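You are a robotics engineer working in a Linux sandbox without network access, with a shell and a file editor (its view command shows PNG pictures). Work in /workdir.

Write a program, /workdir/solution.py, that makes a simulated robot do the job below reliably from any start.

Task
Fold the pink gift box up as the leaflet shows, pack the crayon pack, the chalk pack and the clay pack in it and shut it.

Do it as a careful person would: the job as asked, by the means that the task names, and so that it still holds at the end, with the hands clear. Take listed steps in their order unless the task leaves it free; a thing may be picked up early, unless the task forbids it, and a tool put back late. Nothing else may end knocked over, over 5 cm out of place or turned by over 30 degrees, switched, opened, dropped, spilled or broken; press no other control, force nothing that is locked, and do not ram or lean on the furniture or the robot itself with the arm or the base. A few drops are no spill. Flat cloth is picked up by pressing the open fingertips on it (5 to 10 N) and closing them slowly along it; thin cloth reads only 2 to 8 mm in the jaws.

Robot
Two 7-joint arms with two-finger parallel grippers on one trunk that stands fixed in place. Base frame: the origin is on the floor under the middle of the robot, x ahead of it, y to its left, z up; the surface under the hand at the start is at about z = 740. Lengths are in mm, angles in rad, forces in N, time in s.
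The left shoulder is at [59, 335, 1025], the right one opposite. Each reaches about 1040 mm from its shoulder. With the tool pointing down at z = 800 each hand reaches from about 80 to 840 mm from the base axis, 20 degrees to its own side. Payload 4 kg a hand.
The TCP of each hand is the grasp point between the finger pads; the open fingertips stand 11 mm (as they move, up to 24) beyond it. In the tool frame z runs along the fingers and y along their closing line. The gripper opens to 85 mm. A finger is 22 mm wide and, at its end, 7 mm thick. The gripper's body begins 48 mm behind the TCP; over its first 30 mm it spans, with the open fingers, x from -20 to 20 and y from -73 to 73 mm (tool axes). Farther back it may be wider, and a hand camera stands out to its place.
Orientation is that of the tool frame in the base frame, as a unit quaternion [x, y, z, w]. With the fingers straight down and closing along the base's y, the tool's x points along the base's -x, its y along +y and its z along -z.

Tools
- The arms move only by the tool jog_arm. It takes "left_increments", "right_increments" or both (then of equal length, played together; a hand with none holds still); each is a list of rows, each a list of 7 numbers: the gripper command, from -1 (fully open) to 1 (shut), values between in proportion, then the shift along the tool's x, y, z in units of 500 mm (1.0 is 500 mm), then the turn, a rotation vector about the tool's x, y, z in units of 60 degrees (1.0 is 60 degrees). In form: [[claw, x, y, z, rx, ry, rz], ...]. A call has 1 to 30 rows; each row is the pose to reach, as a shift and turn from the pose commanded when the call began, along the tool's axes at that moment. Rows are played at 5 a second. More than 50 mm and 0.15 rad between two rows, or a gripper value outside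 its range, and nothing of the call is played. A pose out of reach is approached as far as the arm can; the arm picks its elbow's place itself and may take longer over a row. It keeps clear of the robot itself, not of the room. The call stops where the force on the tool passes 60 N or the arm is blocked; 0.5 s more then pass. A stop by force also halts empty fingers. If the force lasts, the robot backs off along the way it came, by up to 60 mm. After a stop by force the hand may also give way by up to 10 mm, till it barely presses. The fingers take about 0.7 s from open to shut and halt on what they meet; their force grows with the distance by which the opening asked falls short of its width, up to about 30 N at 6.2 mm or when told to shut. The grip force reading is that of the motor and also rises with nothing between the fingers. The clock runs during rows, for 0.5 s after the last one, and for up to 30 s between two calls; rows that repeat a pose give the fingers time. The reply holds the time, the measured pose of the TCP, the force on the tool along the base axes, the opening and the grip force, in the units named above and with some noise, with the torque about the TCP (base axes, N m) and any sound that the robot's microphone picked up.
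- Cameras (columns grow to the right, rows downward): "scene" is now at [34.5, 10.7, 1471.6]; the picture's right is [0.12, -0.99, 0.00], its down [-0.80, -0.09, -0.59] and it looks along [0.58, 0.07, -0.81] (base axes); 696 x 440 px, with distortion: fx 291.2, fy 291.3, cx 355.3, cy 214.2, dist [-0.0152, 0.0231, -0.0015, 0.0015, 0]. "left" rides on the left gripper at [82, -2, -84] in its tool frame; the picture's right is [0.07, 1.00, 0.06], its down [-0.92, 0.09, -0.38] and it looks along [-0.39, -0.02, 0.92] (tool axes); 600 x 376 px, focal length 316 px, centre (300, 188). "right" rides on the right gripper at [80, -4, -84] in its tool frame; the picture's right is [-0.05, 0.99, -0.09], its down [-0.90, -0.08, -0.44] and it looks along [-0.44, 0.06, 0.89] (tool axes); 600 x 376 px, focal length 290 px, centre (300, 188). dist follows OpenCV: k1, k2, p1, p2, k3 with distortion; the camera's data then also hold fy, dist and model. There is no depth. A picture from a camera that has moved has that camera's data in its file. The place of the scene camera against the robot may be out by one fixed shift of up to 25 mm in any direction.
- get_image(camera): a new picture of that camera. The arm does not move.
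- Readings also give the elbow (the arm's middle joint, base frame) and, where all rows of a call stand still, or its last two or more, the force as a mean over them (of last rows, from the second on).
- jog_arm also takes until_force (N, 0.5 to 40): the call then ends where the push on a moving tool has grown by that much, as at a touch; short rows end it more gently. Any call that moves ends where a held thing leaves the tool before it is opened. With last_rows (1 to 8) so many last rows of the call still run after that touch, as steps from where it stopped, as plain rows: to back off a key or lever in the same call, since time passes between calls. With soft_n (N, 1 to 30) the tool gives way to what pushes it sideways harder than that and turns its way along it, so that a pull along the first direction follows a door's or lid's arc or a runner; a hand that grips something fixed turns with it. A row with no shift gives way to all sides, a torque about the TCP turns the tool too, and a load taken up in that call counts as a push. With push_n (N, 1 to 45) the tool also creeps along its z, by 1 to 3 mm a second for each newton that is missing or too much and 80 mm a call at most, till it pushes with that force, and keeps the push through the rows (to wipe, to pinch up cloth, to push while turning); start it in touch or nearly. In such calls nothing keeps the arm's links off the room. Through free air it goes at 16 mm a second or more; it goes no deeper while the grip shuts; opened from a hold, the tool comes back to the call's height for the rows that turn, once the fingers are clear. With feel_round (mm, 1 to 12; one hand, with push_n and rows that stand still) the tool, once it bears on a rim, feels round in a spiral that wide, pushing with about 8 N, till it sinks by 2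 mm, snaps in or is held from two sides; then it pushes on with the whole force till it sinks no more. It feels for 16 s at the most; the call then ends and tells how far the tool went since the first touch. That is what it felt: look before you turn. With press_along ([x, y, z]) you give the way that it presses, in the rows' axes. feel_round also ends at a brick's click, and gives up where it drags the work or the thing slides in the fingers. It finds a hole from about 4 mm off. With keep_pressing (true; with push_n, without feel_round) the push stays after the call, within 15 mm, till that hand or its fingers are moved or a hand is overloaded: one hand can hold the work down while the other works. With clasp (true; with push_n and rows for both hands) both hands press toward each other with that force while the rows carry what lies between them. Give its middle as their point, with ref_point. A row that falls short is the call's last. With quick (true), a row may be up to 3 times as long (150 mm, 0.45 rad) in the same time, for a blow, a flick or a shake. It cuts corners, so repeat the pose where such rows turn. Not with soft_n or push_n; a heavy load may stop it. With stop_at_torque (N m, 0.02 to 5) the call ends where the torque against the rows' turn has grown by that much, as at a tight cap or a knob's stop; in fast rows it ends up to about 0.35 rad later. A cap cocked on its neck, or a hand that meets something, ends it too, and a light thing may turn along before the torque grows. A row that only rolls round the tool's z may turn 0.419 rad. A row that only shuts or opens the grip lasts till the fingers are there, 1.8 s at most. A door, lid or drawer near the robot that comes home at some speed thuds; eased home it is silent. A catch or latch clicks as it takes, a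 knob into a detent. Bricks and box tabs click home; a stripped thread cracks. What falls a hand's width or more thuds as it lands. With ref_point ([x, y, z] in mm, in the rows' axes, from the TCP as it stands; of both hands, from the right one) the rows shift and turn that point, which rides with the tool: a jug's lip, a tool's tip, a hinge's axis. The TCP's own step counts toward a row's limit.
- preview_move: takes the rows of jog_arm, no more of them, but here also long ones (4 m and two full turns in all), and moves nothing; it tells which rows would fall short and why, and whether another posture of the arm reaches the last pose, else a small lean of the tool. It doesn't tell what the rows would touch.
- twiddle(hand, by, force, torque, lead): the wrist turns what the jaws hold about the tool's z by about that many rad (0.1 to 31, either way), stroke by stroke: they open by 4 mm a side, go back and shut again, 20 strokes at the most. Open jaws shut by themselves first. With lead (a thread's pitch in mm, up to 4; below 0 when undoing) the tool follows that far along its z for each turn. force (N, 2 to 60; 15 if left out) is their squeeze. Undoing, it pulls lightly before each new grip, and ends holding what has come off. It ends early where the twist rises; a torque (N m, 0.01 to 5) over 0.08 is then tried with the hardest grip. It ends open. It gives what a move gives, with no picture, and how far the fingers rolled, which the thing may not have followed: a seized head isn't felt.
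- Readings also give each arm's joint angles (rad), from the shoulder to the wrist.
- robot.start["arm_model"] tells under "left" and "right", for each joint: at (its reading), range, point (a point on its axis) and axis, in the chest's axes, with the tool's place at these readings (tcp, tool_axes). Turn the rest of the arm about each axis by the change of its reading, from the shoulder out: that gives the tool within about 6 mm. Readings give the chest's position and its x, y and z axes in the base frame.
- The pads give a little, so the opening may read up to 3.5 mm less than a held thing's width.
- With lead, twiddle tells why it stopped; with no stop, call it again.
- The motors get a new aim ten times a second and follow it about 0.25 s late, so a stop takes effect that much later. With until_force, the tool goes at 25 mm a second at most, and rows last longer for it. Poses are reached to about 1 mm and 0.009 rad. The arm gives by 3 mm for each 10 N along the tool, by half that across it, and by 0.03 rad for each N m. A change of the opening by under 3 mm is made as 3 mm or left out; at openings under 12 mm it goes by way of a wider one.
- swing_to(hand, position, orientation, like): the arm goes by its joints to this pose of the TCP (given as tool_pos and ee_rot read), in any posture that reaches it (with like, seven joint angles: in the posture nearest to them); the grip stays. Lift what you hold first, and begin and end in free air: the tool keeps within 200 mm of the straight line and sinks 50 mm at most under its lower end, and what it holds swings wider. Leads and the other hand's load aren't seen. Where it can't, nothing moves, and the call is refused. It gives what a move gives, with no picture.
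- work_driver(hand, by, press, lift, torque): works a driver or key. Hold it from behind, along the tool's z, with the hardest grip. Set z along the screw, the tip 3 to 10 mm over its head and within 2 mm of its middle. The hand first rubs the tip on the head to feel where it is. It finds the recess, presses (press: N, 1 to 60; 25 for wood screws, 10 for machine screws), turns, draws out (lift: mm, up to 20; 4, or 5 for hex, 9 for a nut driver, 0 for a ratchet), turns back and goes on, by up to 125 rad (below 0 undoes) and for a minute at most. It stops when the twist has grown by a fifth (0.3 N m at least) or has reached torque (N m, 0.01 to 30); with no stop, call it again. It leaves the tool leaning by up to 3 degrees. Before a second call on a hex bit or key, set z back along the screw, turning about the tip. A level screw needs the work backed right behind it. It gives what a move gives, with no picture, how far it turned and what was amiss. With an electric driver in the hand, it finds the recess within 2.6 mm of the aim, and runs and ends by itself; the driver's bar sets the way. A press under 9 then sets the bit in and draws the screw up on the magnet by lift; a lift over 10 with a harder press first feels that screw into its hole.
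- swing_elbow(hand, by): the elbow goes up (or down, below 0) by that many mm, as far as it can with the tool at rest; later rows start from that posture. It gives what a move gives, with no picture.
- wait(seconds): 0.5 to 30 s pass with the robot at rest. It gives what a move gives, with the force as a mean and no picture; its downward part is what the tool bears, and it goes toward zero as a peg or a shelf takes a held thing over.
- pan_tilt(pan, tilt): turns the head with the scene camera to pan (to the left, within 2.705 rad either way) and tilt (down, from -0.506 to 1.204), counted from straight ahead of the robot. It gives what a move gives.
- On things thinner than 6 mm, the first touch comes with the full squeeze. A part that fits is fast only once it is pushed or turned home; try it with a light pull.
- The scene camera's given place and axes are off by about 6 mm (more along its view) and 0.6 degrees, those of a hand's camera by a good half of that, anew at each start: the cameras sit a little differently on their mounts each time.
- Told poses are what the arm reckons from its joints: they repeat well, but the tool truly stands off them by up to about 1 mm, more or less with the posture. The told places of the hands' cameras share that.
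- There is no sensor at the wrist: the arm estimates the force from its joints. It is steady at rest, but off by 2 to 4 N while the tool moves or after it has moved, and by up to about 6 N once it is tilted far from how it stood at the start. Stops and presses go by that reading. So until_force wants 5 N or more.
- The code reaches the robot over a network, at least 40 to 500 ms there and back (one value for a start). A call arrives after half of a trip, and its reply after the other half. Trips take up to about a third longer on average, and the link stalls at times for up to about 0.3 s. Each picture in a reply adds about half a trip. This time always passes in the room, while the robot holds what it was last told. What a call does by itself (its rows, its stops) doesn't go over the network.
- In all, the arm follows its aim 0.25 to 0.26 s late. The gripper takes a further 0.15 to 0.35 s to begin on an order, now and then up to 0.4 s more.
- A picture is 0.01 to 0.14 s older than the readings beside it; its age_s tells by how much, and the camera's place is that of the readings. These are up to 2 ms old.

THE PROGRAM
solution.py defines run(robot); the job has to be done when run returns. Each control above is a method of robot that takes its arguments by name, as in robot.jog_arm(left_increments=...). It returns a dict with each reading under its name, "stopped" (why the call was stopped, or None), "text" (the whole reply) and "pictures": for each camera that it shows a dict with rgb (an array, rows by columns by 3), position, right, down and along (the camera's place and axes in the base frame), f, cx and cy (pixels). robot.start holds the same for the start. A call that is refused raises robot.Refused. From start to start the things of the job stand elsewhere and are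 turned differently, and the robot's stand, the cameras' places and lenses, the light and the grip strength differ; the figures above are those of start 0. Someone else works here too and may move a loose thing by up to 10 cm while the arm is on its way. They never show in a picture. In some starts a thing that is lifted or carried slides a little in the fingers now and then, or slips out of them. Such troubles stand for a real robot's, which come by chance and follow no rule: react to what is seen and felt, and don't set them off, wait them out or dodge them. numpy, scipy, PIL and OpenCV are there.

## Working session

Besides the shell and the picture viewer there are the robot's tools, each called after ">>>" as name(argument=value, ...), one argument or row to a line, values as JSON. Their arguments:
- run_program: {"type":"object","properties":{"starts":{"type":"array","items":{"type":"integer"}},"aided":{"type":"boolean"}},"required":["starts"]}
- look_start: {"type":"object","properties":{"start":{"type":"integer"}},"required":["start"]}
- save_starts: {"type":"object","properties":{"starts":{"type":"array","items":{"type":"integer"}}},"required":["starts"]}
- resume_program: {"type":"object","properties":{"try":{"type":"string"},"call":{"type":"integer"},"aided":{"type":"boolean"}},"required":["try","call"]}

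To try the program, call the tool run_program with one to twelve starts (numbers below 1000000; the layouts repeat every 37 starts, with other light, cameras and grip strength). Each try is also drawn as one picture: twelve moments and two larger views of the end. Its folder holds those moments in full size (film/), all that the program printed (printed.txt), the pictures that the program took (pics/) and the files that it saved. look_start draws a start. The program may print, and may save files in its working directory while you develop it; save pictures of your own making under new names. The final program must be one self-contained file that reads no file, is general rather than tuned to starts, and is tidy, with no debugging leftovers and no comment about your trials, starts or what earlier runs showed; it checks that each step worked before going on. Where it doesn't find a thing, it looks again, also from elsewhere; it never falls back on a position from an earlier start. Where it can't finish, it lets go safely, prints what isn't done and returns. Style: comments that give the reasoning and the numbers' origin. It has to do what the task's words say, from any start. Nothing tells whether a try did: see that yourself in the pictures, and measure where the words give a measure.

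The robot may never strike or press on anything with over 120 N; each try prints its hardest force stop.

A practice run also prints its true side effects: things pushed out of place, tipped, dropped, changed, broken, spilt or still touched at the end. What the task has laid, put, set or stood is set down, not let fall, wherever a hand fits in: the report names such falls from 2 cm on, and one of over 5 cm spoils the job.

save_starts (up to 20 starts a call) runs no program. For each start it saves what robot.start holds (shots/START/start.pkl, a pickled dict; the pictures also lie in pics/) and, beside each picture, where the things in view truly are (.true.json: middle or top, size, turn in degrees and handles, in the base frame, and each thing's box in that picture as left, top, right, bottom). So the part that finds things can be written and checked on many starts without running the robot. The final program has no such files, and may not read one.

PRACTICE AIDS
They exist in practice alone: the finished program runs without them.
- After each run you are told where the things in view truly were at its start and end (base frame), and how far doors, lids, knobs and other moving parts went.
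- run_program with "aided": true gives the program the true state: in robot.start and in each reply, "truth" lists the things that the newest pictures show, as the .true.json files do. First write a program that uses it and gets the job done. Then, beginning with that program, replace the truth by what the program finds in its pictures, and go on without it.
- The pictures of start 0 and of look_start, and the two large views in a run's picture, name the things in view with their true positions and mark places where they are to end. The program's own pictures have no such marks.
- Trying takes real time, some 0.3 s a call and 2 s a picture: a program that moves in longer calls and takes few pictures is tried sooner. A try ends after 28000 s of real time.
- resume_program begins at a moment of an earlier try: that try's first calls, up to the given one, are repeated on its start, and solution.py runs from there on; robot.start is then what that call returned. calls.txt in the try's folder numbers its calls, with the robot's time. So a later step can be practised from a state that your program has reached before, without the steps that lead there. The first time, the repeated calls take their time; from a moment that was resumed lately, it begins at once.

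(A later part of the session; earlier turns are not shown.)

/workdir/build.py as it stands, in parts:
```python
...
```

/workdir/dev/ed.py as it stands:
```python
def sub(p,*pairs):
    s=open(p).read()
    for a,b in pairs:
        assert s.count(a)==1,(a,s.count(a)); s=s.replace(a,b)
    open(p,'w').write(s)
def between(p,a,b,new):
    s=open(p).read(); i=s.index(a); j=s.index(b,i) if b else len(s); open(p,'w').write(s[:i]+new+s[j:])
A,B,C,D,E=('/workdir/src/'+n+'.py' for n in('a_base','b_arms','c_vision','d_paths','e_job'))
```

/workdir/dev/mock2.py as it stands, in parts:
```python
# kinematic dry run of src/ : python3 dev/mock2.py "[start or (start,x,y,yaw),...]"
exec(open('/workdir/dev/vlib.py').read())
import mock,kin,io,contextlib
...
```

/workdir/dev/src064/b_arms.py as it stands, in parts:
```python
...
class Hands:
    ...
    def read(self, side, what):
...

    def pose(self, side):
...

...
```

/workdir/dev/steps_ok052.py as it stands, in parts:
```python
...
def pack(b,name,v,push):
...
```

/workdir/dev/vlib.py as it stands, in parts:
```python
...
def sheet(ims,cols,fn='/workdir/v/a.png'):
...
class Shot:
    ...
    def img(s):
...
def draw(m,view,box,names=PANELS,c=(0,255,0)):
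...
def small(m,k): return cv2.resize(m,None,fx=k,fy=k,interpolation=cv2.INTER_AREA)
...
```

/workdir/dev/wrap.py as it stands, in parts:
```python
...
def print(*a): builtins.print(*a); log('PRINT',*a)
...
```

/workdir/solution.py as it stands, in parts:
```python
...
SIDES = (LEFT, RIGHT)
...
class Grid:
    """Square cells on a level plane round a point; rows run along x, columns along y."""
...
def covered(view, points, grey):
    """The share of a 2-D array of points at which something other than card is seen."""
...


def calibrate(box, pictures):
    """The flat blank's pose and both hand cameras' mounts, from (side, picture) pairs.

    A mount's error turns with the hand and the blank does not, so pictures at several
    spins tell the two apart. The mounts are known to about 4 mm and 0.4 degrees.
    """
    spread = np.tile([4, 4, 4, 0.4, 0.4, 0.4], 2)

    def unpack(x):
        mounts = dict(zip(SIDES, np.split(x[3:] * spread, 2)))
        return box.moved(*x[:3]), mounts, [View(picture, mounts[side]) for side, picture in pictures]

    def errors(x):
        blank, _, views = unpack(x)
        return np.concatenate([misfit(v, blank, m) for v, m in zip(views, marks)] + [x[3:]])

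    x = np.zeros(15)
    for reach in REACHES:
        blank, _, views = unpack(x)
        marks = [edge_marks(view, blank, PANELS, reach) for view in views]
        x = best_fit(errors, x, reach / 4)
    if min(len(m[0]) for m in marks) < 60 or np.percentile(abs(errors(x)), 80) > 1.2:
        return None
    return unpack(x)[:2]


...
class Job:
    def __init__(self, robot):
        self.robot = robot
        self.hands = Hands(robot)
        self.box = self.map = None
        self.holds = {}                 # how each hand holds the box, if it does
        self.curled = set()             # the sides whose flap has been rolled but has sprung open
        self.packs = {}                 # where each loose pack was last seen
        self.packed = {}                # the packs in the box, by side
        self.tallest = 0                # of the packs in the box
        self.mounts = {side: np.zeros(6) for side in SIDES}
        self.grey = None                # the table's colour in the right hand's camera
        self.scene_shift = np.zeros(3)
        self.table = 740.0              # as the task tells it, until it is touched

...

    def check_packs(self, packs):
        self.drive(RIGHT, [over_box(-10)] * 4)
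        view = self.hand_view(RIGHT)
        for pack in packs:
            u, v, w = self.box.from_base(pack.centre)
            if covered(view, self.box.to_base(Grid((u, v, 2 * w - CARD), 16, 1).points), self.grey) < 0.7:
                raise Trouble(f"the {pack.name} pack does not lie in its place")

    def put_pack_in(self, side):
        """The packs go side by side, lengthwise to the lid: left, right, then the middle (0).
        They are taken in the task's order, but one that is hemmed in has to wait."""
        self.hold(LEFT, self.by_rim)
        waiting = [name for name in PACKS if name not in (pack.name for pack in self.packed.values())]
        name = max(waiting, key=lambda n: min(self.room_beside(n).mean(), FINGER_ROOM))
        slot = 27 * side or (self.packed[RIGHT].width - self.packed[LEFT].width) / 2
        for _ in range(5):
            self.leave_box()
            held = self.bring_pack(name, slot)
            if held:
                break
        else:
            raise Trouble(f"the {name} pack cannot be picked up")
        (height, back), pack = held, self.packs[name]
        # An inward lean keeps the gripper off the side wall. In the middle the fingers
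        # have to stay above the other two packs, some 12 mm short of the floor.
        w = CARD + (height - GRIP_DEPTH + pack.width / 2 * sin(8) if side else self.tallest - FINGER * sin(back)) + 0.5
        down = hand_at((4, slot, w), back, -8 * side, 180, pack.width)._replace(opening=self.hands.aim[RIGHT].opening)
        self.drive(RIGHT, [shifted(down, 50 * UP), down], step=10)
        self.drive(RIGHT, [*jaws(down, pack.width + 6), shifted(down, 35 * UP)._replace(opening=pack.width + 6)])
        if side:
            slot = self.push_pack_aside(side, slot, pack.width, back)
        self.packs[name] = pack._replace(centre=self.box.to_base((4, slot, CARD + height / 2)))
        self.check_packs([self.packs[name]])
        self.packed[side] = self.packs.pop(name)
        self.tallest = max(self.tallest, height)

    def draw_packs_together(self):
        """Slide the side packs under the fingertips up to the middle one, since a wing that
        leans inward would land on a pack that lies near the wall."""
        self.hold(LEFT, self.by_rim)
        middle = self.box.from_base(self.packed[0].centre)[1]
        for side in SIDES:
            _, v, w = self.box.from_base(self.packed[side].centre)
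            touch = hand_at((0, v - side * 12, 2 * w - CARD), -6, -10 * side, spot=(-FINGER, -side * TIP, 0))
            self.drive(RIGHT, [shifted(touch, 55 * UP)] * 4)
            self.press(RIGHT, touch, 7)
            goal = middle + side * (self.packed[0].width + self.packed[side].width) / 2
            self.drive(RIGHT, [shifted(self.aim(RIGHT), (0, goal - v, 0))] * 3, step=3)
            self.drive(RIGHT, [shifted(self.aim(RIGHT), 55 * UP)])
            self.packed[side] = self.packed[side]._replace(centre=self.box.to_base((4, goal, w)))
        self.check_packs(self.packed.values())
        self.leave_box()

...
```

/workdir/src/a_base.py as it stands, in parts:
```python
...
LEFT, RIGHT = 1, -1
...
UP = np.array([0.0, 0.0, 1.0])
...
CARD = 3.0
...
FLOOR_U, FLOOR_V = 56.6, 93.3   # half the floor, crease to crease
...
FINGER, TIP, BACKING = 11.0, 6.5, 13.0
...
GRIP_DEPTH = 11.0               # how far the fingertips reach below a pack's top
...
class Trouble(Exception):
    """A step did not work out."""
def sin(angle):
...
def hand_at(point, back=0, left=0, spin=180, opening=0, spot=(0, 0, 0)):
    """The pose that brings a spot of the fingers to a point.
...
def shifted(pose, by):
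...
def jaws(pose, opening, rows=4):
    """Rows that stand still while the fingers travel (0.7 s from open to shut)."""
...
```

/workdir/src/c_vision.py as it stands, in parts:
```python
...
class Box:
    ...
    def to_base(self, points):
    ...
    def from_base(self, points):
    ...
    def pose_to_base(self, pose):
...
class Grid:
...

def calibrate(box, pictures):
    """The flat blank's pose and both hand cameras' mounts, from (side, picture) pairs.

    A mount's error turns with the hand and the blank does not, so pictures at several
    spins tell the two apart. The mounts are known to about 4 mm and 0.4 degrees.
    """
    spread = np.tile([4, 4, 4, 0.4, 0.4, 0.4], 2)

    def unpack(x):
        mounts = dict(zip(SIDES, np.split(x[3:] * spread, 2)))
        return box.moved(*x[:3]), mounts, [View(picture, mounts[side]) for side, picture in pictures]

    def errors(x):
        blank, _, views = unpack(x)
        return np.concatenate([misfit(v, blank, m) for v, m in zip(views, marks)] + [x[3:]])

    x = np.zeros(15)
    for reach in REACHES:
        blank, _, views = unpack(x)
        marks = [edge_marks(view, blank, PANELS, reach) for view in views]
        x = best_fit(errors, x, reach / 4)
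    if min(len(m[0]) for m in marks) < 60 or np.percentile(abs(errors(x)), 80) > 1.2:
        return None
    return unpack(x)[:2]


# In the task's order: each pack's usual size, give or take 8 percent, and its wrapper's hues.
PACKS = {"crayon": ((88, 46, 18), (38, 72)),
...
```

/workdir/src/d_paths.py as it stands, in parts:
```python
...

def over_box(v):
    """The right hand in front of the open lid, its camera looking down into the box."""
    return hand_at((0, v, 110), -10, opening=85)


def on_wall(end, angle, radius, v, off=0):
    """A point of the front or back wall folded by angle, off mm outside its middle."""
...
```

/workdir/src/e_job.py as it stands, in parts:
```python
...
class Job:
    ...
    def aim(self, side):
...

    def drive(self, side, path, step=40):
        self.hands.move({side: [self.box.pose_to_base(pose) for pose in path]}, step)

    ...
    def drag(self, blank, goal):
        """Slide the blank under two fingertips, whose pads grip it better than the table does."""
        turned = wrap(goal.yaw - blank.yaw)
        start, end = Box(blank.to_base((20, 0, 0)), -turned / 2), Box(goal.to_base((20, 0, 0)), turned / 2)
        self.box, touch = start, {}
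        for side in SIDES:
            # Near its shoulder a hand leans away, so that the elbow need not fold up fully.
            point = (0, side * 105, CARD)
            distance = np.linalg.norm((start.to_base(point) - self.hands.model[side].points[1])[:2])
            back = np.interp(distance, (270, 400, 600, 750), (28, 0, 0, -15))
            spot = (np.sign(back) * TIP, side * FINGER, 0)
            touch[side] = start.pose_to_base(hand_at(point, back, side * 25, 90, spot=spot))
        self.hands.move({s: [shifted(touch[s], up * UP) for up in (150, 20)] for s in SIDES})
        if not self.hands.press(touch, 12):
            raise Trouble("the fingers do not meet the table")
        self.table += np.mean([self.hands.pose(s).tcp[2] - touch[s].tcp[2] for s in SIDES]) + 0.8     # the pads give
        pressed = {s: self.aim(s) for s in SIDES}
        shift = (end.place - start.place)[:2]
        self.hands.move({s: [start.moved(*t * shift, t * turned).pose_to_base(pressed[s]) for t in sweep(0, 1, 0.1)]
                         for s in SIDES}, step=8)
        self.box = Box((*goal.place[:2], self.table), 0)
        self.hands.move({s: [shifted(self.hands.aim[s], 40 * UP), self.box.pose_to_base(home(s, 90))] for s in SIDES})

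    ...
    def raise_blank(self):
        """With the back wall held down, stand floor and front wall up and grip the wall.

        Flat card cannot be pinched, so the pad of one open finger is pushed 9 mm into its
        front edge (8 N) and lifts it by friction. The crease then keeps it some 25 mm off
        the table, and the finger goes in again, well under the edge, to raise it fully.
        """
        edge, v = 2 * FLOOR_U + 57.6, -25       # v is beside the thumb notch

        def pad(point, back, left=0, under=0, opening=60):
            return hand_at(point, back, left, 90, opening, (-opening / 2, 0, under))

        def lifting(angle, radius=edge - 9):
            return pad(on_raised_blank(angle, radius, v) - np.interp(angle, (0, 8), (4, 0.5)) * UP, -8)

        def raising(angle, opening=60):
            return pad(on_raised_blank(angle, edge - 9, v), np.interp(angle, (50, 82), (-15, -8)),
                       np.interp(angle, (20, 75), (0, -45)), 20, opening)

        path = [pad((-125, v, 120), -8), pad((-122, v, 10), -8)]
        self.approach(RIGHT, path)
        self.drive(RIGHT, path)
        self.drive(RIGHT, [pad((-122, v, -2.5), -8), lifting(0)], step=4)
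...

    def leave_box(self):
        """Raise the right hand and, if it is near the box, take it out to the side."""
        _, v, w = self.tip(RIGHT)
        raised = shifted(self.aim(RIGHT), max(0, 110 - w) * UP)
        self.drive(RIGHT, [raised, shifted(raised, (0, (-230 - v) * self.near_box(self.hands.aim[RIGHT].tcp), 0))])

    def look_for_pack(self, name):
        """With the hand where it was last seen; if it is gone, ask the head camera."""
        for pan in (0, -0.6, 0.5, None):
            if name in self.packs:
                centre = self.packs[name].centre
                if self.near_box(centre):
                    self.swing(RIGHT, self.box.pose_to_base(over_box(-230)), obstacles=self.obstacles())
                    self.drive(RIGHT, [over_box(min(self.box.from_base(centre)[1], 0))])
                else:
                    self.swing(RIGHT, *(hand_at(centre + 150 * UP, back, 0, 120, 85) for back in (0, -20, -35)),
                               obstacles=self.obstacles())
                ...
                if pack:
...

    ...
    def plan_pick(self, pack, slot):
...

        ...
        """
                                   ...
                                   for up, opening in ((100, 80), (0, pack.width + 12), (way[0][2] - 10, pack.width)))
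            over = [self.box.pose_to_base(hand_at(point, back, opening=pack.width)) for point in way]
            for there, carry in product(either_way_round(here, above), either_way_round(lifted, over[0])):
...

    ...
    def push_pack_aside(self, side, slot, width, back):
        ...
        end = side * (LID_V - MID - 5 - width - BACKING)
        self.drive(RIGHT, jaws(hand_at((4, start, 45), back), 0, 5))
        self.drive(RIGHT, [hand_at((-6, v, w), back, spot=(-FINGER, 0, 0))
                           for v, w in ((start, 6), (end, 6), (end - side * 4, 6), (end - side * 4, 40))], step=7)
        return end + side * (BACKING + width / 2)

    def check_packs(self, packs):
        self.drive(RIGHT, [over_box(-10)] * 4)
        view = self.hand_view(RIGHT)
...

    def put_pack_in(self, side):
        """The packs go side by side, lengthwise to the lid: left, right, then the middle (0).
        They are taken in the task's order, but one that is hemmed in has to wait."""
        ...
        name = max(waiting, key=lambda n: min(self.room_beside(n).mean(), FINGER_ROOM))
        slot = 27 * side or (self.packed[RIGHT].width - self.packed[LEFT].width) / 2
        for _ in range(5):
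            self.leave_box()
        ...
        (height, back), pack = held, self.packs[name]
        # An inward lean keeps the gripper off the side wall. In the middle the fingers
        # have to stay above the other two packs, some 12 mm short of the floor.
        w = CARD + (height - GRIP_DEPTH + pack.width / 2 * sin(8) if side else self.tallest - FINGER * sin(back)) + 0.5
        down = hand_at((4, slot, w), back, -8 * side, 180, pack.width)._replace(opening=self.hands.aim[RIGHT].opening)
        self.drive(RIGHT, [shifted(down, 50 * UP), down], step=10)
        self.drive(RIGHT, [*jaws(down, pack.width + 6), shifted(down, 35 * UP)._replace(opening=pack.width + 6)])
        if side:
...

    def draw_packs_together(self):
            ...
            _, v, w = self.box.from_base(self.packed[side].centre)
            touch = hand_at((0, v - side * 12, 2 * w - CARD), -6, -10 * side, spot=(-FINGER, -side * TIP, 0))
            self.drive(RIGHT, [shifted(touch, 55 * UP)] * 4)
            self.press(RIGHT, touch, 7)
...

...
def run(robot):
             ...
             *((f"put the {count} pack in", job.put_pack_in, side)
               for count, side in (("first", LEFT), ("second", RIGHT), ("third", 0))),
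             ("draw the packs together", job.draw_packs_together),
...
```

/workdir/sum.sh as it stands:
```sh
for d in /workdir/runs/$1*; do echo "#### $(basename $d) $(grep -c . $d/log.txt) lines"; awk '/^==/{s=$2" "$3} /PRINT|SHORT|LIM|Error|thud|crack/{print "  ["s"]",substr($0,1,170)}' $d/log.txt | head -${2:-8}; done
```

View /workdir/v/a.png

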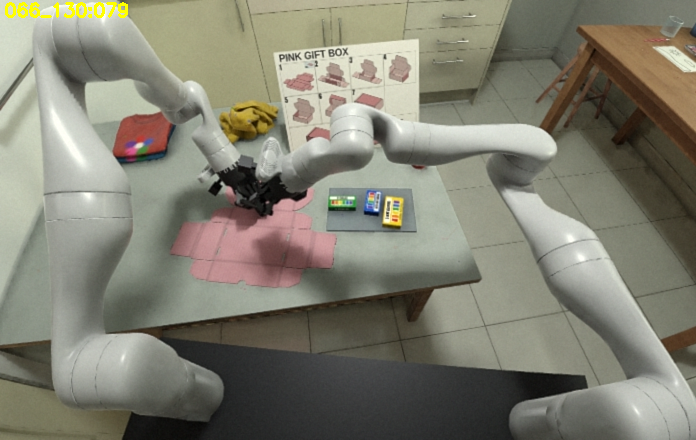

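```bash
cd /workdir && cp -r src dev/src066 && sed -n '/== 0 /,/PRINT/p' runs/066_start136/log.txt | tail -13 | cut -c1-130; python3 - <<'EOF'
exec(open('dev/ed.py').read())
sub(D,('''def over_box(v):
    """The right hand in front of the open lid, its camera looking down into the box."""
    return hand_at((0, v, 110), -10, opening=85)


''',''))
sub(E,('''        edge, v = 2 * FLOOR_U + 57.6, -25       # v is beside the thumb notch

        def pad(point, back, left=0, under=0, opening=60):
            return hand_at(point, back, left, 90, opening, (-opening / 2, 0, under))
''','''        edge, v = 2 * FLOOR_U + 57.6, -25       # v is beside the thumb notch
        # In front of the left shoulder, an upright right wrist would meet the left upper arm.
        away = np.interp(self.box.place[1] - self.shoulder(LEFT)[1], (-90, 0), (0, 15))

        def pad(point, back, left=0, under=0, opening=60):
            return hand_at(point + FINGER * sin(away) * UP, back, min(left, -away), 90, opening,
                           (-opening / 2, 0, under))
'''),
('''            distance = np.linalg.norm((start.to_base(point) - self.hands.model[side].points[1])[:2])
            back = np.interp(distance, (270''','''            back = np.interp(self.distance(side, point), (270'''),
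('''    def drive(self, side, path, step=40):
''','''    def shoulder(self, side):
        return self.hands.model[side].points[1]

    def distance(self, side, point):
        """From a shoulder to a point, seen from above."""
        return np.linalg.norm((self.box.to_base(point) - self.shoulder(side))[:2])

    def drive(self, side, path, step=40):
'''),
('''    def leave_box(self):
''','''    def lean_to_reach(self, v):
        """How far the right hand has to lean to the right in a box that stands far off. Its
        wrist gets 735 mm from the shoulder at most, and each degree brings it 5 mm nearer."""
        return max(0, self.distance(RIGHT, (0, v, 0)) - 715) / 5

    def in_box(self, point, back, opening=0, spot=(0, 0, 0), lean=0):
        return hand_at(point, back, -max(lean, self.lean_to_reach(point[1])), 180, opening, spot)

    def over_box(self, v):
        """The right hand in front of the open lid, its camera looking down into the box."""
        return self.in_box((0, v, 110), -10, 85)

    def leave_box(self):
'''),
('pose_to_base(over_box(-230))','pose_to_base(self.over_box(-230))'),
('[over_box(min(','[self.over_box(min('),
('[over_box(-10)]','[self.over_box(-10)]'),
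('self.box.pose_to_base(hand_at(point, back, opening=pack.width)) for point in way','self.box.pose_to_base(self.in_box(point, back, pack.width)) for point in way'),
('''jaws(hand_at((4, start, 45), back), 0, 5))
        self.drive(RIGHT, [hand_at((-6, v, w), back, spot=(-FINGER, 0, 0))
''','''jaws(self.in_box((4, start, 45), back), 0, 5))
        self.drive(RIGHT, [self.in_box((-6, v - TIP, w), back, spot=(-FINGER, -TIP, 0))
'''),
('lengthwise to the lid: left, right, then','lengthwise to the lid: right, left, then'),
('''        slot = 27 * side or (self.packed[RIGHT].width - self.packed[LEFT].width) / 2
''','''        # The left one goes in so far over that the fingers still fit between the two.
        slot = {RIGHT: -14, LEFT: 27}[side] if side else (self.packed[RIGHT].width - self.packed[LEFT].width) / 2
'''),
('''        # An inward lean keeps the gripper off the side wall. In the middle the fingers
        # have to stay above the other two packs, some 12 mm short of the floor.
        w = CARD + (height - GRIP_DEPTH + pack.width / 2 * sin(8) if side else self.tallest - FINGER * sin(back)) + 0.5
        down = hand_at((4, slot, w), back, -8 * side, 180, pack.width)._replace(opening=self.hands.aim[RIGHT].opening)
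        self.drive(RIGHT, [shifted(down, 50 * UP), down], step=10)
''','''        # A lean of 8 degrees keeps the gripper off the left wall. In the middle the fingers
        # have to stay above the other two packs, some 12 mm short of the floor.
        lean = max(8 * side, self.lean_to_reach(slot))
        w = CARD + 0.5 + (height - GRIP_DEPTH if side else self.tallest - FINGER * sin(back))
        down = self.in_box((4, slot, w + pack.width / 2 * sin(lean)), back, pack.width, lean=lean)
        down = down._replace(opening=self.hands.aim[RIGHT].opening)
        self.drive(RIGHT, [shifted(down, 50 * UP), down], step=10)
        if self.box.from_base(self.hands.pose(RIGHT).tcp)[2] > down.tcp[2] + 12:
            raise Trouble(f"the {name} pack does not get down into the box")
'''),
('''            touch = hand_at((0, v - side * 12, 2 * w - CARD), -6, -10 * side, spot=(-FINGER, -side * TIP, 0))
''','''            touch = self.in_box((0, v - side * 8, 2 * w - CARD), -6, spot=(-FINGER, -TIP, 0), lean=6 + 4 * side)
'''),
('(("first", LEFT), ("second", RIGHT)','(("first", RIGHT), ("second", LEFT)'))
EOF
awk 'length>120{print FILENAME":"FNR": "length}' src/*.py; python3 build.py dev 1 99 066_start130
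```

```text
23 51s lay_out225/drag198 box-26,24,1 y0 t0 |l -6,113,7 F1,-6,10 w0.0 |r 3,-77,8 F1,-5,11 w0.0 
24 53s lay_out225/drag201 box0,3,0 y0 t0 |l 25,189,199 w0.0 |r 24,-191,199 w0.0 
25 53s lay_out226/find_blank_171 get_image:left
26 57s lay_out219/measure232 |l 24,190,200 w0.0 |r 24,-190,199 w0.0 
27 57s lay_out219/measure233 get_image:left
28 57s lay_out219/measure233 get_image:right
29 61s lay_out219/measure232 |l 25,190,200 w0.0 |r 24,-191,199 w0.0 
30 61s lay_out219/measure233 get_image:left
31 61s lay_out219/measure233 get_image:right
32 65s lay_out219/measure232 |l 25,189,199 w0.0 |r 24,-191,199 w0.0 
33 65s lay_out219/measure233 get_image:left
34 65s lay_out219/measure233 get_image:right
PRINT Trying again: the pictures of the flat box do not agree.
resume 066_start130 call 61
```

>>> resume_program(
  try="066_start130",
  call=61,
  aided=true,
)

```text
start 130: the program ran to its end; ended at 729 s after 245 calls; force stops 0; side effects: none; picture: runs/067_start130/film.png
truly, at the start (base frame, mm): pink gift box middle [383.0, 425.0, 734.0], turned -1.0 degrees; crayon pack middle [547.0, -49.0, 748.0], turned -4.0 degrees; pink gift box inside top [383.0, 429.0, 736.0], turned -1.0 degrees; chalk pack middle [565.0, 94.0, 748.0], turned -85.0 degrees; clay pack middle [575.0, 8.0, 748.0], turned 176.0 degrees; pink gift box right back ear middle [499.0, 508.0, 734.0], turned to 0.0 degrees (shut 90.0, open 0.0); pink gift box right outer wall middle [505.0, 424.0, 734.0], turned to -0.0 degrees (shut 90.0, open 0.0); pink gift box right wall top middle [538.0, 424.0, 734.0], turned to 0.0 degrees (shut 90.0, open 0.0); pink gift box right inner wall middle [569.0, 423.0, 734.0], turned to 0.0 degrees (shut 90.0, open 0.0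); pink gift box back wall middle [384.0, 511.0, 734.0], turned to -0.0 degrees (shut 90.0, open 0.0); pink gift box right front ear middle [497.0, 340.0, 734.0], turned to -0.0 degrees (shut 90.0, open 0.0); pink gift box right lid wing middle [488.0, 595.0, 734.0], turned to 0.0 degrees (shut 90.0, open 0.0); red paint bottle middle [753.0, -127.0, 796.0], turned 171.0 degrees; pink gift box front wall middle [382.0, 340.0, 734.0], turned to 0.0 degrees (shut 90.0, open 0.0); pink gift box lid middle [385.0, 595.0, 734.0], turned to -0.0 degrees (shut 90.0, open 0.0); pink gift box left back ear middle [269.0, 511.0, 734.0], turned to 0.0 degrees (shut 90.0, open 0.0)
truly, at the end (base frame, mm): pink gift box middle [424.0, 318.0, 734.0], turned -89.0 degrees; crayon pack middle [427.0, 277.0, 745.0], turned 2.0 degrees; pink gift box inside top [428.0, 318.0, 736.0], turned -89.0 degrees; chalk pack middle [426.0, 364.0, 746.0], turned 1.0 degrees; clay pack middle [426.0, 323.0, 746.0], turned -178.0 degrees; pink gift box left wall top middle [423.0, 408.0, 792.0], turned to 89.1 degrees (shut 90.0, open 0.0); pink gift box left lid wing middle [423.0, 398.0, 769.0], turned to 95.0 degrees (shut 90.0, open 0.0); pink gift box left outer wall middle [423.0, 411.0, 763.0], turned to 89.5 degrees (shut 90.0, open 0.0); pink gift box left inner wall middle [423.0, 404.0, 764.0], turned to 90.2 degrees (shut 90.0, open 0.0); pink gift box lid middle [424.0, 318.0, 790.0], turned to 91.1 degrees (shut 90.0, open 0.0); pink gift box tuck flap middle [370.0, 317.0, 762.0], turned to 88.4 degrees (shut 90.0, open 0.0); pink gift box front wall middle [367.0, 317.0, 763.0], turned to 89.2 degrees (shut 90.0, open 0.0); pink gift box back wall middle [480.0, 318.0, 763.0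], turned to 91.1 degrees (shut 90.0, open 0.0); pink gift box right wall top middle [424.0, 227.0, 792.0], turned to 92.7 degrees (shut 90.0, open 0.0); pink gift box right lid wing middle [425.0, 238.0, 769.0], turned to 95.2 degrees (shut 90.0, open 0.0); pink gift box right inner wall middle [424.0, 231.0, 763.0], turned to 86.6 degrees (shut 90.0, open 0.0)
truly, parts that move: pink gift box right back ear turns from 90 (shut) to 0 (open) degrees: 0 at the start, -28.9 to 159.7 on the way, 89.5 at the end; pink gift box right outer wall turns from 90 (shut) to 0 (open) degrees: -0 at the start, -0 to 90.5 on the way, 89.5 at the end; pink gift box right wall top turns from 90 (shut) to 0 (open) degrees: 0 at the start, 0 to 98.4 on the way, 92.7 at the end; pink gift box right inner wall turns from 90 (shut) to 0 (open) degrees: 0 at the start, 0 to 109.4 on the way, 86.6 at the end; pink gift box back wall turns from 90 (shut) to 0 (open) degrees: -0 at the start, -0 to 140.9 on the way, 91.1 at the end; pink gift box right front ear turns from 90 (shut) to 0 (open) degrees: -0 at the start, -6.7 to 156.6 on the way, 89.5 at the end; pink gift box right lid wing turns from 90 (shut) to 0 (open) degrees: 0 at the start, 0 to 159.5 on the way, 95.2 at the end; pink gift box front wall turns from 90 (shut) to 0 (open) degrees: 0 at the start, -6.9 to 139.4 on the way, 89.2 at the end
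The box is folded, packed and shut.
```

```bash
cd /workdir; sh sum.sh 067; sed -n '/== 1 /,/== 2 /p' runs/067_start130/log.txt | sed -e 's/fold_front_[0-9]*\///' | cut -c1-120 | head -9; sed -n '/== 10 /,/== 14 /p' runs/067_start130/log.txt | grep -vE "bring_pack|look_for|leave_box|get_image" | sed -e 's/put_pack_in[0-9]*\///' | cut -c1-130
```

```text
#### 067_start130 291 lines
  [17 shut_lid] PRINT The box is folded, packed and shut.
== 1 fold_front_wall call 61
62 117s raise_blank271/approach box0,0,0 y0 t0 |l 91,-11,7 F-5,0,28 w0.0 |r -95,-26,124 w60.2 
63 118s raise_blank272 |r -93,-25,17 w60.2 
64 121s raise_blank273 |r -84,-24,7 F-9,-1,7 w62.4 
65 125s raise_blank274 box12,-1,17 y0 t36 B=35 F=7 |r -44,-25,112 F-8,0,5 w62.1 
66 129s raise_blank275 box2,-1,4 y0 t8 F=1 B=8 RO=2 |r -76,-25,14 F-6,0,1 w61.4 
67 136s raise_blank277 box49,0,28 y0 t81 B=81 F=3 LO=2 |r 65,-11,155 w60.5 
68 138s raise_blank279 F=1 |r 36,-25,146 w2.9 
69 141s fold_front_293 box54,0,29 y0 t77 F=5 B=76 |l 25,190,199 w0.0 
== 10 put_pack_in -1 call 168
169 444s let_go box-1,0,0 y0 t0 |l -18,89,103 w23.7 
170 449s by_rim113/approach |l -22,118,91 w35.5 
171 450s press |l -22,98,72 w35.5 
172 451s press |l -22,98,58 F-2,-1,11 w36.5 
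173 452s press |l -21,97,58 F-3,-1,20 w37.1 
  PLAN crayon [ 115. -369.   23.] [ -4. -16.   0.] 48.2
191 479s put_pack_in630 cray1,-14,14y1t4 |r 4,-14,13 w49.3 
192 481s put_pack_in633 cray1,-15,12y1t0 |r 4,-15,49 w55.0 
193 483s push_pack_a595 |r 4,26,46 w0.0 
194 487s push_pack_a596 cray1,-50,12y0t0 |r 4,-9,44 w0.0 
195 489s check_packs601 |r -1,-9,110 w85.1 
== 11 put_pack_in 1 call 196
  PLAN chalk [ 136. -226.   23.] [-85.  -6.   0.] 38.9
214 518s put_pack_in630 chal1,27,18y1t11 |r 3,28,16 F-2,4,-0 w39.0 
215 520s put_pack_in633 chal2,28,13y0t0 |r 3,27,51 w45.4 
216 521s push_pack_a595 |r 4,-8,46 w0.0 
217 526s push_pack_a596 chal1,53,13y1t0 |r 5,19,43 w0.0 
218 528s check_packs601 |r 0,-10,110 w85.1 
== 12 put_pack_in 0 call 219
  PLAN clay [ 146. -314.   16.] [ -3. -16.   0.] 42.2
236 553s put_pack_in630 clay1,5,30y2t7 |r 4,5,29 w41.9 
237 555s put_pack_in633 clay1,5,13y2t0 |r 4,5,66 w47.7 
238 557s check_packs601 |r 0,-10,110 w85.1 
== 13 draw_packs_together call 239
240 558s draw_packs_649 |r 10,53,80 w0.0 
241 559s press |r 11,54,38 w0.0 
242 561s press |r 10,54,26 w0.0 
243 562s press |r 10,54,26 F-1,1,5 w0.0 
244 562s press |r 10,54,26 F-2,0,6 w0.0 
245 564s draw_packs_652 chal2,46,13y1t0 |r 11,47,26 F-1,5,4 w0.0 
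246 565s draw_packs_653 |r 11,43,76 w0.0 
247 567s draw_packs_649 |r 11,-36,79 w0.0 
248 568s press |r 10,-36,35 w0.0 
249 569s press |r 11,-36,23 F-2,2,3 w0.0 
250 570s press box0,0,0 y0 t0 |r 11,-36,23 F-2,1,5 w0.0 
251 572s draw_packs_652 cray3,-41,12y1t0 |r 11,-26,23 F0,0,5 w0.0 
252 573s draw_packs_653 |r 10,-26,74 w0.0 
253 574s draw_packs_655/check_packs601 |r 0,-10,109 w82.6 
== 14 fold_wing 1 call 255
```

```bash
cd /workdir && export OMP_NUM_THREADS=1 && cat > /tmp/a.py <<'EOF'
exec(open('/workdir/dev/vlib.py').read())
import inspect
src=open('/workdir/src/c_vision.py').read(); src=src[src.index('def calibrate'):src.index("# In the task's order")]
exec(src.replace("    if min(len(m[0])","    print([len(m[0]) for m in marks],np.percentile(abs(errors(x)),[50,80,95]).round(2),end=' ')\n    if min(len(m[0])"))
for d in sorted(glob.glob('/workdir/runs/06[156]*')):
    S=[x for x in map(Shot,sorted(glob.glob(d+'/p0[0-8]*.pkl'))) if 'measure' in x.tag]
    for i in range(0,len(S),6):
        print(d.split('/')[-1],end=' '); r=calibrate(S[i].true,[(x.side,x.pic) for x in S[i:i+6]]); print(bool(r))
        if '136' in d and i==0: sheet([small(draw(x.img(),x.view,S[0].true),.7) for x in S[:6]],3)
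EOF
python3 /tmp/a.py
```

```text
061_start10 [130, 163, 189, 116, 173, 182] [0.02 0.25 0.49] True
061_start11 [136, 158, 184, 116, 164, 176] [0.24 0.26 0.5 ] True
061_start13 [136, 135, 188, 98, 141, 172] [0.08 0.26 0.52] True
061_start18 [126, 110, 183, 84, 139, 127] [0.24 0.27 0.53] True
061_start21 [156, 143, 195, 106, 204, 188] [0.23 0.26 0.51] True
061_start22 [132, 115, 177, 98, 177, 144] [0.23 0.46 0.74] True
061_start24 [98, 132, 178, 95, 139, 188] [0.23 0.26 0.51] True
061_start6 [138, 128, 200, 96, 172, 146] [0.24 0.48 0.54] True
061_start7 [127, 133, 186, 97, 172, 181] [0.24 0.29 0.66] True
061_start8 [112, 129, 167, 93, 139, 161] [0.24 0.27 0.52] True
061_start9 [134, 144, 200, 107, 178, 179] [0.23 0.27 0.52] True
061_start99 [102, 128, 175, 82, 140, 127] [0.24 0.44 0.68] True
065_start26 [131, 136, 191, 105, 142, 177] [0.22 0.26 0.52] True
065_start27 [142, 132, 203, 90, 175, 198] [0.24 0.26 0.52] True
065_start28 [129, 141, 190, 106, 176, 181] [0.23 0.28 0.73] True
065_start29 [130, 120, 189, 98, 135, 131] [0.24 0.47 0.74] True
065_start31 [137, 120, 200, 101, 174, 164] [0.22 0.26 0.52] True
065_start32 [155, 151, 192, 106, 179, 182] [0.24 0.26 0.5 ] True
065_start33 [134, 119, 194, 93, 143, 118] [0.24 0.26 0.51] True
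065_start35 [159, 139, 205, 105, 185, 187] [0.25 0.53 0.98] True
065_start36 [136, 122, 196, 104, 173, 134] [0.22 0.46 0.8 ] True
065_start38 [131, 116, 192, 97, 185, 133] [0.24 0.26 0.5 ] True
065_start51 [145, 136, 199, 104, 184, 147] [0.23 0.27 0.52] True
065_start54 [132, 113, 192, 98, 180, 147] [0.23 0.27 0.55] True
066_start130 [145, 134, 200, 99, 177, 169] [0.24 0.29 0.53] True
066_start136 [114, 89, 197, 59, 174, 183] [0.24 0.25 0.51] False
066_start136 [111, 147, 191, 78, 166, 188] [0.22 0.27 0.53] True
066_start45 [137, 135, 198, 96, 177, 189] [0.24 0.27 0.52] True
066_start48 [97, 126, 155, 97, 155, 131] [0.24 0.26 0.5 ] True
066_start58 [141, 139, 198, 97, 177, 174] [0.24 0.26 0.51] True
066_start59 [133, 135, 189, 95, 137, 135] [0.23 0.46 0.92] True
066_start61 [157, 135, 194, 102, 182, 174] [0.24 0.47 0.74] True
066_start64 [125, 129, 184, 94, 136, 142] [0.24 0.28 0.52] True
066_start67 [146, 133, 198, 101, 179, 136] [0.23 0.26 0.51] True
066_start71 [135, 138, 189, 89, 157, 181] [0.23 0.46 0.58] True
066_start72 [151, 129, 199, 88, 176, 120] [0.24 0.26 0.51] True
066_start88 [146, 128, 205, 87, 186, 137] [0.24 0.28 0.52] True
```

```bash
cd /workdir && python3 - <<'EOF'
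exec(open('dev/ed.py').read())
sub(C,("for m in marks) < 60 or","for m in marks) < 40 or"))
sub(E,('''        self.tallest = 0                # of the packs in the box
''',''),
('''        self.tallest = max(self.tallest, height)
''',''),
('''        # A lean of 8 degrees keeps the gripper off the left wall. In the middle the fingers
        # have to stay above the other two packs, some 12 mm short of the floor.
        lean = max(8 * side, self.lean_to_reach(slot))
        w = CARD + 0.5 + (height - GRIP_DEPTH if side else self.tallest - FINGER * sin(back))
        down = self.in_box((4, slot, w + pack.width / 2 * sin(lean)), back, pack.width, lean=lean)
''','''        # A lean of 8 degrees keeps the gripper off the left wall. In the middle the fingers
        # do not fit in between the other two packs, and stop some 12 mm short.
        lean = max(4 + 4 * side, self.lean_to_reach(slot))
        slant = pack.width / 2 * sin(lean)
        if side:
            w = CARD + height - GRIP_DEPTH + slant
        else:
            w = max(self.top_of(self.packed[s])[2] - s * slant for s in SIDES) - FINGER * sin(back)
        down = self.in_box((4, slot, w + 0.5), back, pack.width, lean=lean)
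'''),
('''    def check_packs(self, packs):
''','''    def top_of(self, pack):
        """The middle of its top, for a pack that lies on the box's floor."""
        u, v, w = self.box.from_base(pack.centre)
        return u, v, 2 * w - CARD

    def check_packs(self, packs):
'''),
('''            u, v, w = self.box.from_base(pack.centre)
            if covered(view, self.box.to_base(Grid((u, v, 2 * w - CARD), 16, 1).points), self.grey) < 0.7:
''','''            if covered(view, self.box.to_base(Grid(self.top_of(pack), 16, 1).points), self.grey) < 0.7:
'''),
('''        middle = self.box.from_base(self.packed[0].centre)[1]
''','''        middle = self.top_of(self.packed[0])[1]
'''),
('''            _, v, w = self.box.from_base(self.packed[side].centre)
            touch = self.in_box((0, v - side * 8, 2 * w - CARD), -6,''','''            _, v, w = self.top_of(self.packed[side])
            touch = self.in_box((0, v - side * 8, w), -6,'''),
('centre=self.box.to_base((4, goal, w)))','centre=self.box.to_base((4, goal, (w + CARD) / 2)))'))
EOF
awk 'length>120{print FILENAME":"FNR": "length}' src/*.py; python3 build.py; wc -l solution.py; grep -nE "truth|open\(|pickle|tallest|over_box" solution.py; python3 - <<'EOF'
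import ast,builtins,symtable,re
src=open('/workdir/solution.py').read(); top=symtable.symtable(src,'s','exec'); G={s.get_name() for s in top.get_symbols() if s.is_assigned() or s.is_imported() or s.is_namespace()}
def walk(t):
    for s in t.get_symbols():
        if s.is_global() and s.get_name() not in G and not hasattr(builtins,s.get_name()): print('undefined',s.get_name(),t.get_name())
    for c in t.get_children(): walk(c)
walk(top)
for n in ast.walk(ast.parse(src)):
    if isinstance(n,ast.FunctionDef) and len(re.findall(r'\b'+n.name+r'\b',src))<2: print('unused',n.name)
for g in G:
    if len(re.findall(r'\b'+g+r'\b',src))<2: print('unused',g)
EOF
python3 -c "print([(s,s%37) for s in (999,1001,1002,1003,1004,1005,1006,1008,1009,1011,1014,1018)])"
```

```text
1639 solution.py
793:    """In the base frame: out of the head camera's sight, and over the tallest things."""
1327:    def over_box(self, v):
1343:                    self.swing(RIGHT, self.box.pose_to_base(self.over_box(-230)), obstacles=self.obstacles())
1344:                    self.drive(RIGHT, [self.over_box(min(self.box.from_base(centre)[1], 0))])
1476:        self.drive(RIGHT, [self.over_box(-10)] * 4)
[(999, 0), (1001, 2), (1002, 3), (1003, 4), (1004, 5), (1005, 6), (1006, 7), (1008, 9), (1009, 10), (1011, 12), (1014, 15), (1018, 19)]
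```

>>> run_program(
  starts=[999,1001,1002,1003,1004,1005,1006,1008,1009,1011,1014,1018],
  aided=false,
)

```text
start 999: the program ran to its end; ended at 662 s after 269 calls; force stops 0; side effects: none; picture: runs/068_start999/film.png
truly, at the start (base frame, mm): pink gift box middle [501.0, 195.0, 741.0], turned -108.0 degrees; crayon pack middle [740.0, -153.0, 755.0], turned 99.0 degrees; pink gift box inside top [505.0, 194.0, 742.0], turned -108.0 degrees; chalk pack middle [660.0, -158.0, 756.0], turned -84.0 degrees; clay pack middle [570.0, -184.0, 755.0], turned 53.0 degrees; pink gift box front wall middle [420.0, 222.0, 741.0], turned to 0.0 degrees (shut 90.0, open 0.0); pink gift box left front ear middle [456.0, 331.0, 741.0], turned to -0.0 degrees (shut 90.0, open 0.0); pink gift box left outer wall middle [539.0, 312.0, 741.0], turned to -0.0 degrees (shut 90.0, open 0.0); pink gift box left wall top middle [549.0, 343.0, 741.0], turned to 0.0 degrees (shut 90.0, open 0.0); gift board middle [651.0, -176.0, 742.0], turned 95.0 degrees; pink gift box back wall middle [583.0, 169.0, 741.0], turned to -0.0 degrees (shut 90.0, open 0.0); pink gift box left back ear middle [617.0, 279.0, 741.0], turned to 0.0 degrees (shut 90.0, open 0.0); pink gift box left inner wall middle [559.0, 373.0, 741.0], turned to 0.0 degrees (shut 90.0, open 0.0); pink gift box right front ear middle [386.0, 112.0, 741.0], turned to -0.0 degrees (shut 90.0, open 0.0); pink gift box right outer wall middle [463.0, 79.0, 741.0], turned to -0.0 degrees (shut 90.0, open 0.0); pink gift box right back ear middle [546.0, 60.0, 741.0], turned to 0.0 degrees (shut 90.0, open 0.0)
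truly, at the end (base frame, mm): pink gift box middle [506.0, 156.0, 741.0], turned -89.0 degrees; crayon pack middle [510.0, 112.0, 752.0], turned 179.0 degrees; pink gift box inside top [510.0, 156.0, 742.0], turned -89.0 degrees; chalk pack middle [506.0, 203.0, 753.0], turned 1.0 degrees; clay pack middle [508.0, 157.0, 752.0], turned -180.0 degrees; pink gift box left wall top middle [505.0, 246.0, 799.0], turned to 90.5 degrees (shut 90.0, open 0.0); pink gift box left lid wing middle [506.0, 238.0, 775.0], turned to 88.9 degrees (shut 90.0, open 0.0); pink gift box left outer wall middle [505.0, 249.0, 770.0], turned to 89.5 degrees (shut 90.0, open 0.0); pink gift box left inner wall middle [505.0, 242.0, 770.0], turned to 88.8 degrees (shut 90.0, open 0.0); pink gift box lid middle [507.0, 156.0, 797.0], turned to 91.3 degrees (shut 90.0, open 0.0); pink gift box front wall middle [450.0, 155.0, 770.0], turned to 89.3 degrees (shut 90.0, open 0.0); pink gift box tuck flap middle [453.0, 155.0, 769.0], turned to 88.3 degrees (shut 90.0, open 0.0); pink gift box back wall middle [562.0, 156.0, 770.0], turned to 91.0 degrees (shut 90.0, open 0.0); pink gift box right wall top middle [507.0, 65.0, 799.0], turned to 86.9 degrees (shut 90.0, open 0.0); pink gift box right lid wing middle [508.0, 75.0, 775.0], turned to 92.8 degrees (shut 90.0, open 0.0); pink gift box right inner wall middle [507.0, 69.0, 771.0], turned to 92.3 degrees (shut 90.0, open 0.0)
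truly, parts that move: pink gift box front wall turns from 90 (shut) to 0 (open) degrees: 0 at the start, -0.1 to 139.4 on the way, 89.3 at the end; pink gift box left front ear turns from 90 (shut) to 0 (open) degrees: -0 at the start, -6.7 to 163.7 on the way, 89.5 at the end; pink gift box left outer wall turns from 90 (shut) to 0 (open) degrees: -0 at the start, -0.2 to 90.5 on the way, 89.5 at the end; pink gift box left wall top turns from 90 (shut) to 0 (open) degrees: 0 at the start, -0.6 to 98.4 on the way, 90.5 at the end; pink gift box back wall turns from 90 (shut) to 0 (open) degrees: -0 at the start, -0 to 141.2 on the way, 91 at the end; pink gift box left back ear turns from 90 (shut) to 0 (open) degrees: 0 at the start, -28.5 to 156.9 on the way, 89.5 at the end; pink gift box left inner wall turns from 90 (shut) to 0 (open) degrees: 0 at the start, 0 to 110.3 on the way, 88.8 at the end; pink gift box right front ear turns from 90 (shut) to 0 (open) degrees: -0 at the start, -6.7 to 157 on the way, 89.5 at the end
The box is folded, packed and shut.

start 1001: the program ran to its end; ended at 738 s after 273 calls; force stops 0; side effects: none; picture: runs/068_start1001/film.png
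truly, at the start (base frame, mm): pink gift box middle [354.0, 125.0, 748.0], turned -83.0 degrees; crayon pack middle [518.0, -241.0, 762.0], turned -116.0 degrees; pink gift box inside top [358.0, 125.0, 749.0], turned -83.0 degrees; chalk pack middle [437.0, -263.0, 764.0], turned -112.0 degrees; clay pack middle [586.0, -188.0, 762.0], turned -43.0 degrees; gift board middle [507.0, -226.0, 750.0], turned -59.0 degrees; pink gift box back wall middle [439.0, 135.0, 748.0], turned to -0.0 degrees (shut 90.0, open 0.0); pink gift box right back ear middle [452.0, 21.0, 748.0], turned to 0.0 degrees (shut 90.0, open 0.0); pink gift box lid middle [522.0, 146.0, 748.0], turned to -0.0 degrees (shut 90.0, open 0.0); pink gift box right lid wing middle [536.0, 43.0, 748.0], turned to 0.0 degrees (shut 90.0, open 0.0); pink gift box right outer wall middle [369.0, 3.0, 748.0], turned to -0.0 degrees (shut 90.0, open 0.0); pink gift box left back ear middle [423.0, 249.0, 748.0], turned to 0.0 degrees (shut 90.0, open 0.0); pink gift box right wall top middle [373.0, -29.0, 748.0], turned to 0.0 degrees (shut 90.0, open 0.0); pink gift box left lid wing middle [510.0, 248.0, 748.0], turned to 0.0 degrees (shut 90.0, open 0.0); pink gift box tuck flap middle [602.0, 156.0, 748.0], turned to -0.0 degrees (shut 90.0, open 0.0); pink gift box right inner wall middle [377.0, -60.0, 748.0], turned to 0.0 degrees (shut 90.0, open 0.0)
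truly, at the end (base frame, mm): pink gift box middle [468.0, 165.0, 748.0], turned -88.0 degrees; crayon pack middle [472.0, 123.0, 758.0], turned 0.0 degrees; pink gift box inside top [472.0, 165.0, 749.0], turned -88.0 degrees; chalk pack middle [467.0, 210.0, 761.0], turned 4.0 degrees; clay pack middle [468.0, 167.0, 759.0], turned 2.0 degrees; pink gift box left wall top middle [465.0, 255.0, 806.0], turned to 89.2 degrees (shut 90.0, open 0.0); pink gift box left lid wing middle [466.0, 245.0, 782.0], turned to 94.2 degrees (shut 90.0, open 0.0); pink gift box left outer wall middle [465.0, 258.0, 777.0], turned to 89.5 degrees (shut 90.0, open 0.0); pink gift box left inner wall middle [465.0, 251.0, 778.0], turned to 90.1 degrees (shut 90.0, open 0.0); pink gift box lid middle [468.0, 165.0, 804.0], turned to 91.2 degrees (shut 90.0, open 0.0); pink gift box front wall middle [411.0, 163.0, 777.0], turned to 89.3 degrees (shut 90.0, open 0.0); pink gift box tuck flap middle [414.0, 163.0, 776.0], turned to 88.3 degrees (shut 90.0, open 0.0); pink gift box back wall middle [524.0, 166.0, 777.0], turned to 91.1 degrees (shut 90.0, open 0.0); pink gift box right wall top middle [471.0, 75.0, 806.0], turned to 92.2 degrees (shut 90.0, open 0.0); pink gift box right lid wing middle [471.0, 84.0, 782.0], turned to 92.5 degrees (shut 90.0, open 0.0); pink gift box right inner wall middle [471.0, 78.0, 777.0], turned to 87.1 degrees (shut 90.0, open 0.0)
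truly, parts that move: pink gift box back wall turns from 90 (shut) to 0 (open) degrees: -0 at the start, -0 to 141.1 on the way, 91.1 at the end; pink gift box right back ear turns from 90 (shut) to 0 (open) degrees: 0 at the start, -28.5 to 158.9 on the way, 89.5 at the end; pink gift box lid turns from 90 (shut) to 0 (open) degrees: -0 at the start, -7.4 to 91.3 on the way, 91.2 at the end; pink gift box right lid wing turns from 90 (shut) to 0 (open) degrees: 0 at the start, 0 to 155.9 on the way, 92.5 at the end; pink gift box right outer wall turns from 90 (shut) to 0 (open) degrees: -0 at the start, -0 to 90.5 on the way, 89.5 at the end; pink gift box left back ear turns from 90 (shut) to 0 (open) degrees: 0 at the start, -28.3 to 157.8 on the way, 89.5 at the end; pink gift box right wall top turns from 90 (shut) to 0 (open) degrees: 0 at the start, 0 to 98.6 on the way, 92.2 at the end; pink gift box left lid wing turns from 90 (shut) to 0 (open) degrees: 0 at the start, 0 to 158.6 on the way, 94.2 at the end
The box is folded, packed and shut.

start 1002: the program ran to its end; ended at 682 s after 266 calls; force stops 0; side effects: none; picture: runs/068_start1002/film.png
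truly, at the start (base frame, mm): pink gift box middle [533.0, 253.0, 749.0], turned -82.0 degrees; crayon pack middle [510.0, -117.0, 762.0], turned -42.0 degrees; pink gift box inside top [537.0, 254.0, 750.0], turned -82.0 degrees; chalk pack middle [539.0, -191.0, 764.0], turned 23.0 degrees; clay pack middle [617.0, -269.0, 763.0], turned -122.0 degrees; pink gift box right front ear middle [465.0, 128.0, 749.0], turned to -0.0 degrees (shut 90.0, open 0.0); pink gift box front wall middle [448.0, 242.0, 749.0], turned to 0.0 degrees (shut 90.0, open 0.0); gift board middle [559.0, -194.0, 750.0], turned -153.0 degrees; pink gift box right outer wall middle [549.0, 132.0, 749.0], turned to -0.0 degrees (shut 90.0, open 0.0); pink gift box right wall top middle [553.0, 100.0, 749.0], turned to 0.0 degrees (shut 90.0, open 0.0); pink gift box right inner wall middle [558.0, 68.0, 749.0], turned to 0.0 degrees (shut 90.0, open 0.0); pink gift box left front ear middle [434.0, 356.0, 749.0], turned to -0.0 degrees (shut 90.0, open 0.0); pink gift box right back ear middle [632.0, 150.0, 749.0], turned to 0.0 degrees (shut 90.0, open 0.0); pink gift box back wall middle [618.0, 264.0, 749.0], turned to -0.0 degrees (shut 90.0, open 0.0); pink gift box left outer wall middle [517.0, 375.0, 749.0], turned to -0.0 degrees (shut 90.0, open 0.0); pink gift box left wall top middle [513.0, 407.0, 749.0], turned to 0.0 degrees (shut 90.0, open 0.0)
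truly, at the end (base frame, mm): pink gift box middle [467.0, 189.0, 749.0], turned -88.0 degrees; crayon pack middle [469.0, 151.0, 759.0], turned 0.0 degrees; pink gift box inside top [471.0, 189.0, 750.0], turned -88.0 degrees; chalk pack middle [465.0, 232.0, 761.0], turned 4.0 degrees; clay pack middle [465.0, 193.0, 761.0], turned 2.0 degrees; pink gift box left wall top middle [464.0, 279.0, 807.0], turned to 91.2 degrees (shut 90.0, open 0.0); pink gift box left lid wing middle [465.0, 269.0, 783.0], turned to 93.8 degrees (shut 90.0, open 0.0); pink gift box left outer wall middle [464.0, 282.0, 778.0], turned to 89.5 degrees (shut 90.0, open 0.0); pink gift box left inner wall middle [464.0, 275.0, 778.0], turned to 88.1 degrees (shut 90.0, open 0.0); pink gift box lid middle [467.0, 189.0, 804.0], turned to 91.5 degrees (shut 90.0, open 0.0); pink gift box front wall middle [410.0, 187.0, 777.0], turned to 89.4 degrees (shut 90.0, open 0.0); pink gift box tuck flap middle [413.0, 187.0, 776.0], turned to 88.1 degrees (shut 90.0, open 0.0); pink gift box back wall middle [523.0, 190.0, 778.0], turned to 90.9 degrees (shut 90.0, open 0.0); pink gift box right wall top middle [470.0, 98.0, 806.0], turned to 92.7 degrees (shut 90.0, open 0.0); pink gift box right lid wing middle [470.0, 107.0, 783.0], turned to 92.1 degrees (shut 90.0, open 0.0); pink gift box right inner wall middle [470.0, 102.0, 778.0], turned to 86.6 degrees (shut 90.0, open 0.0)
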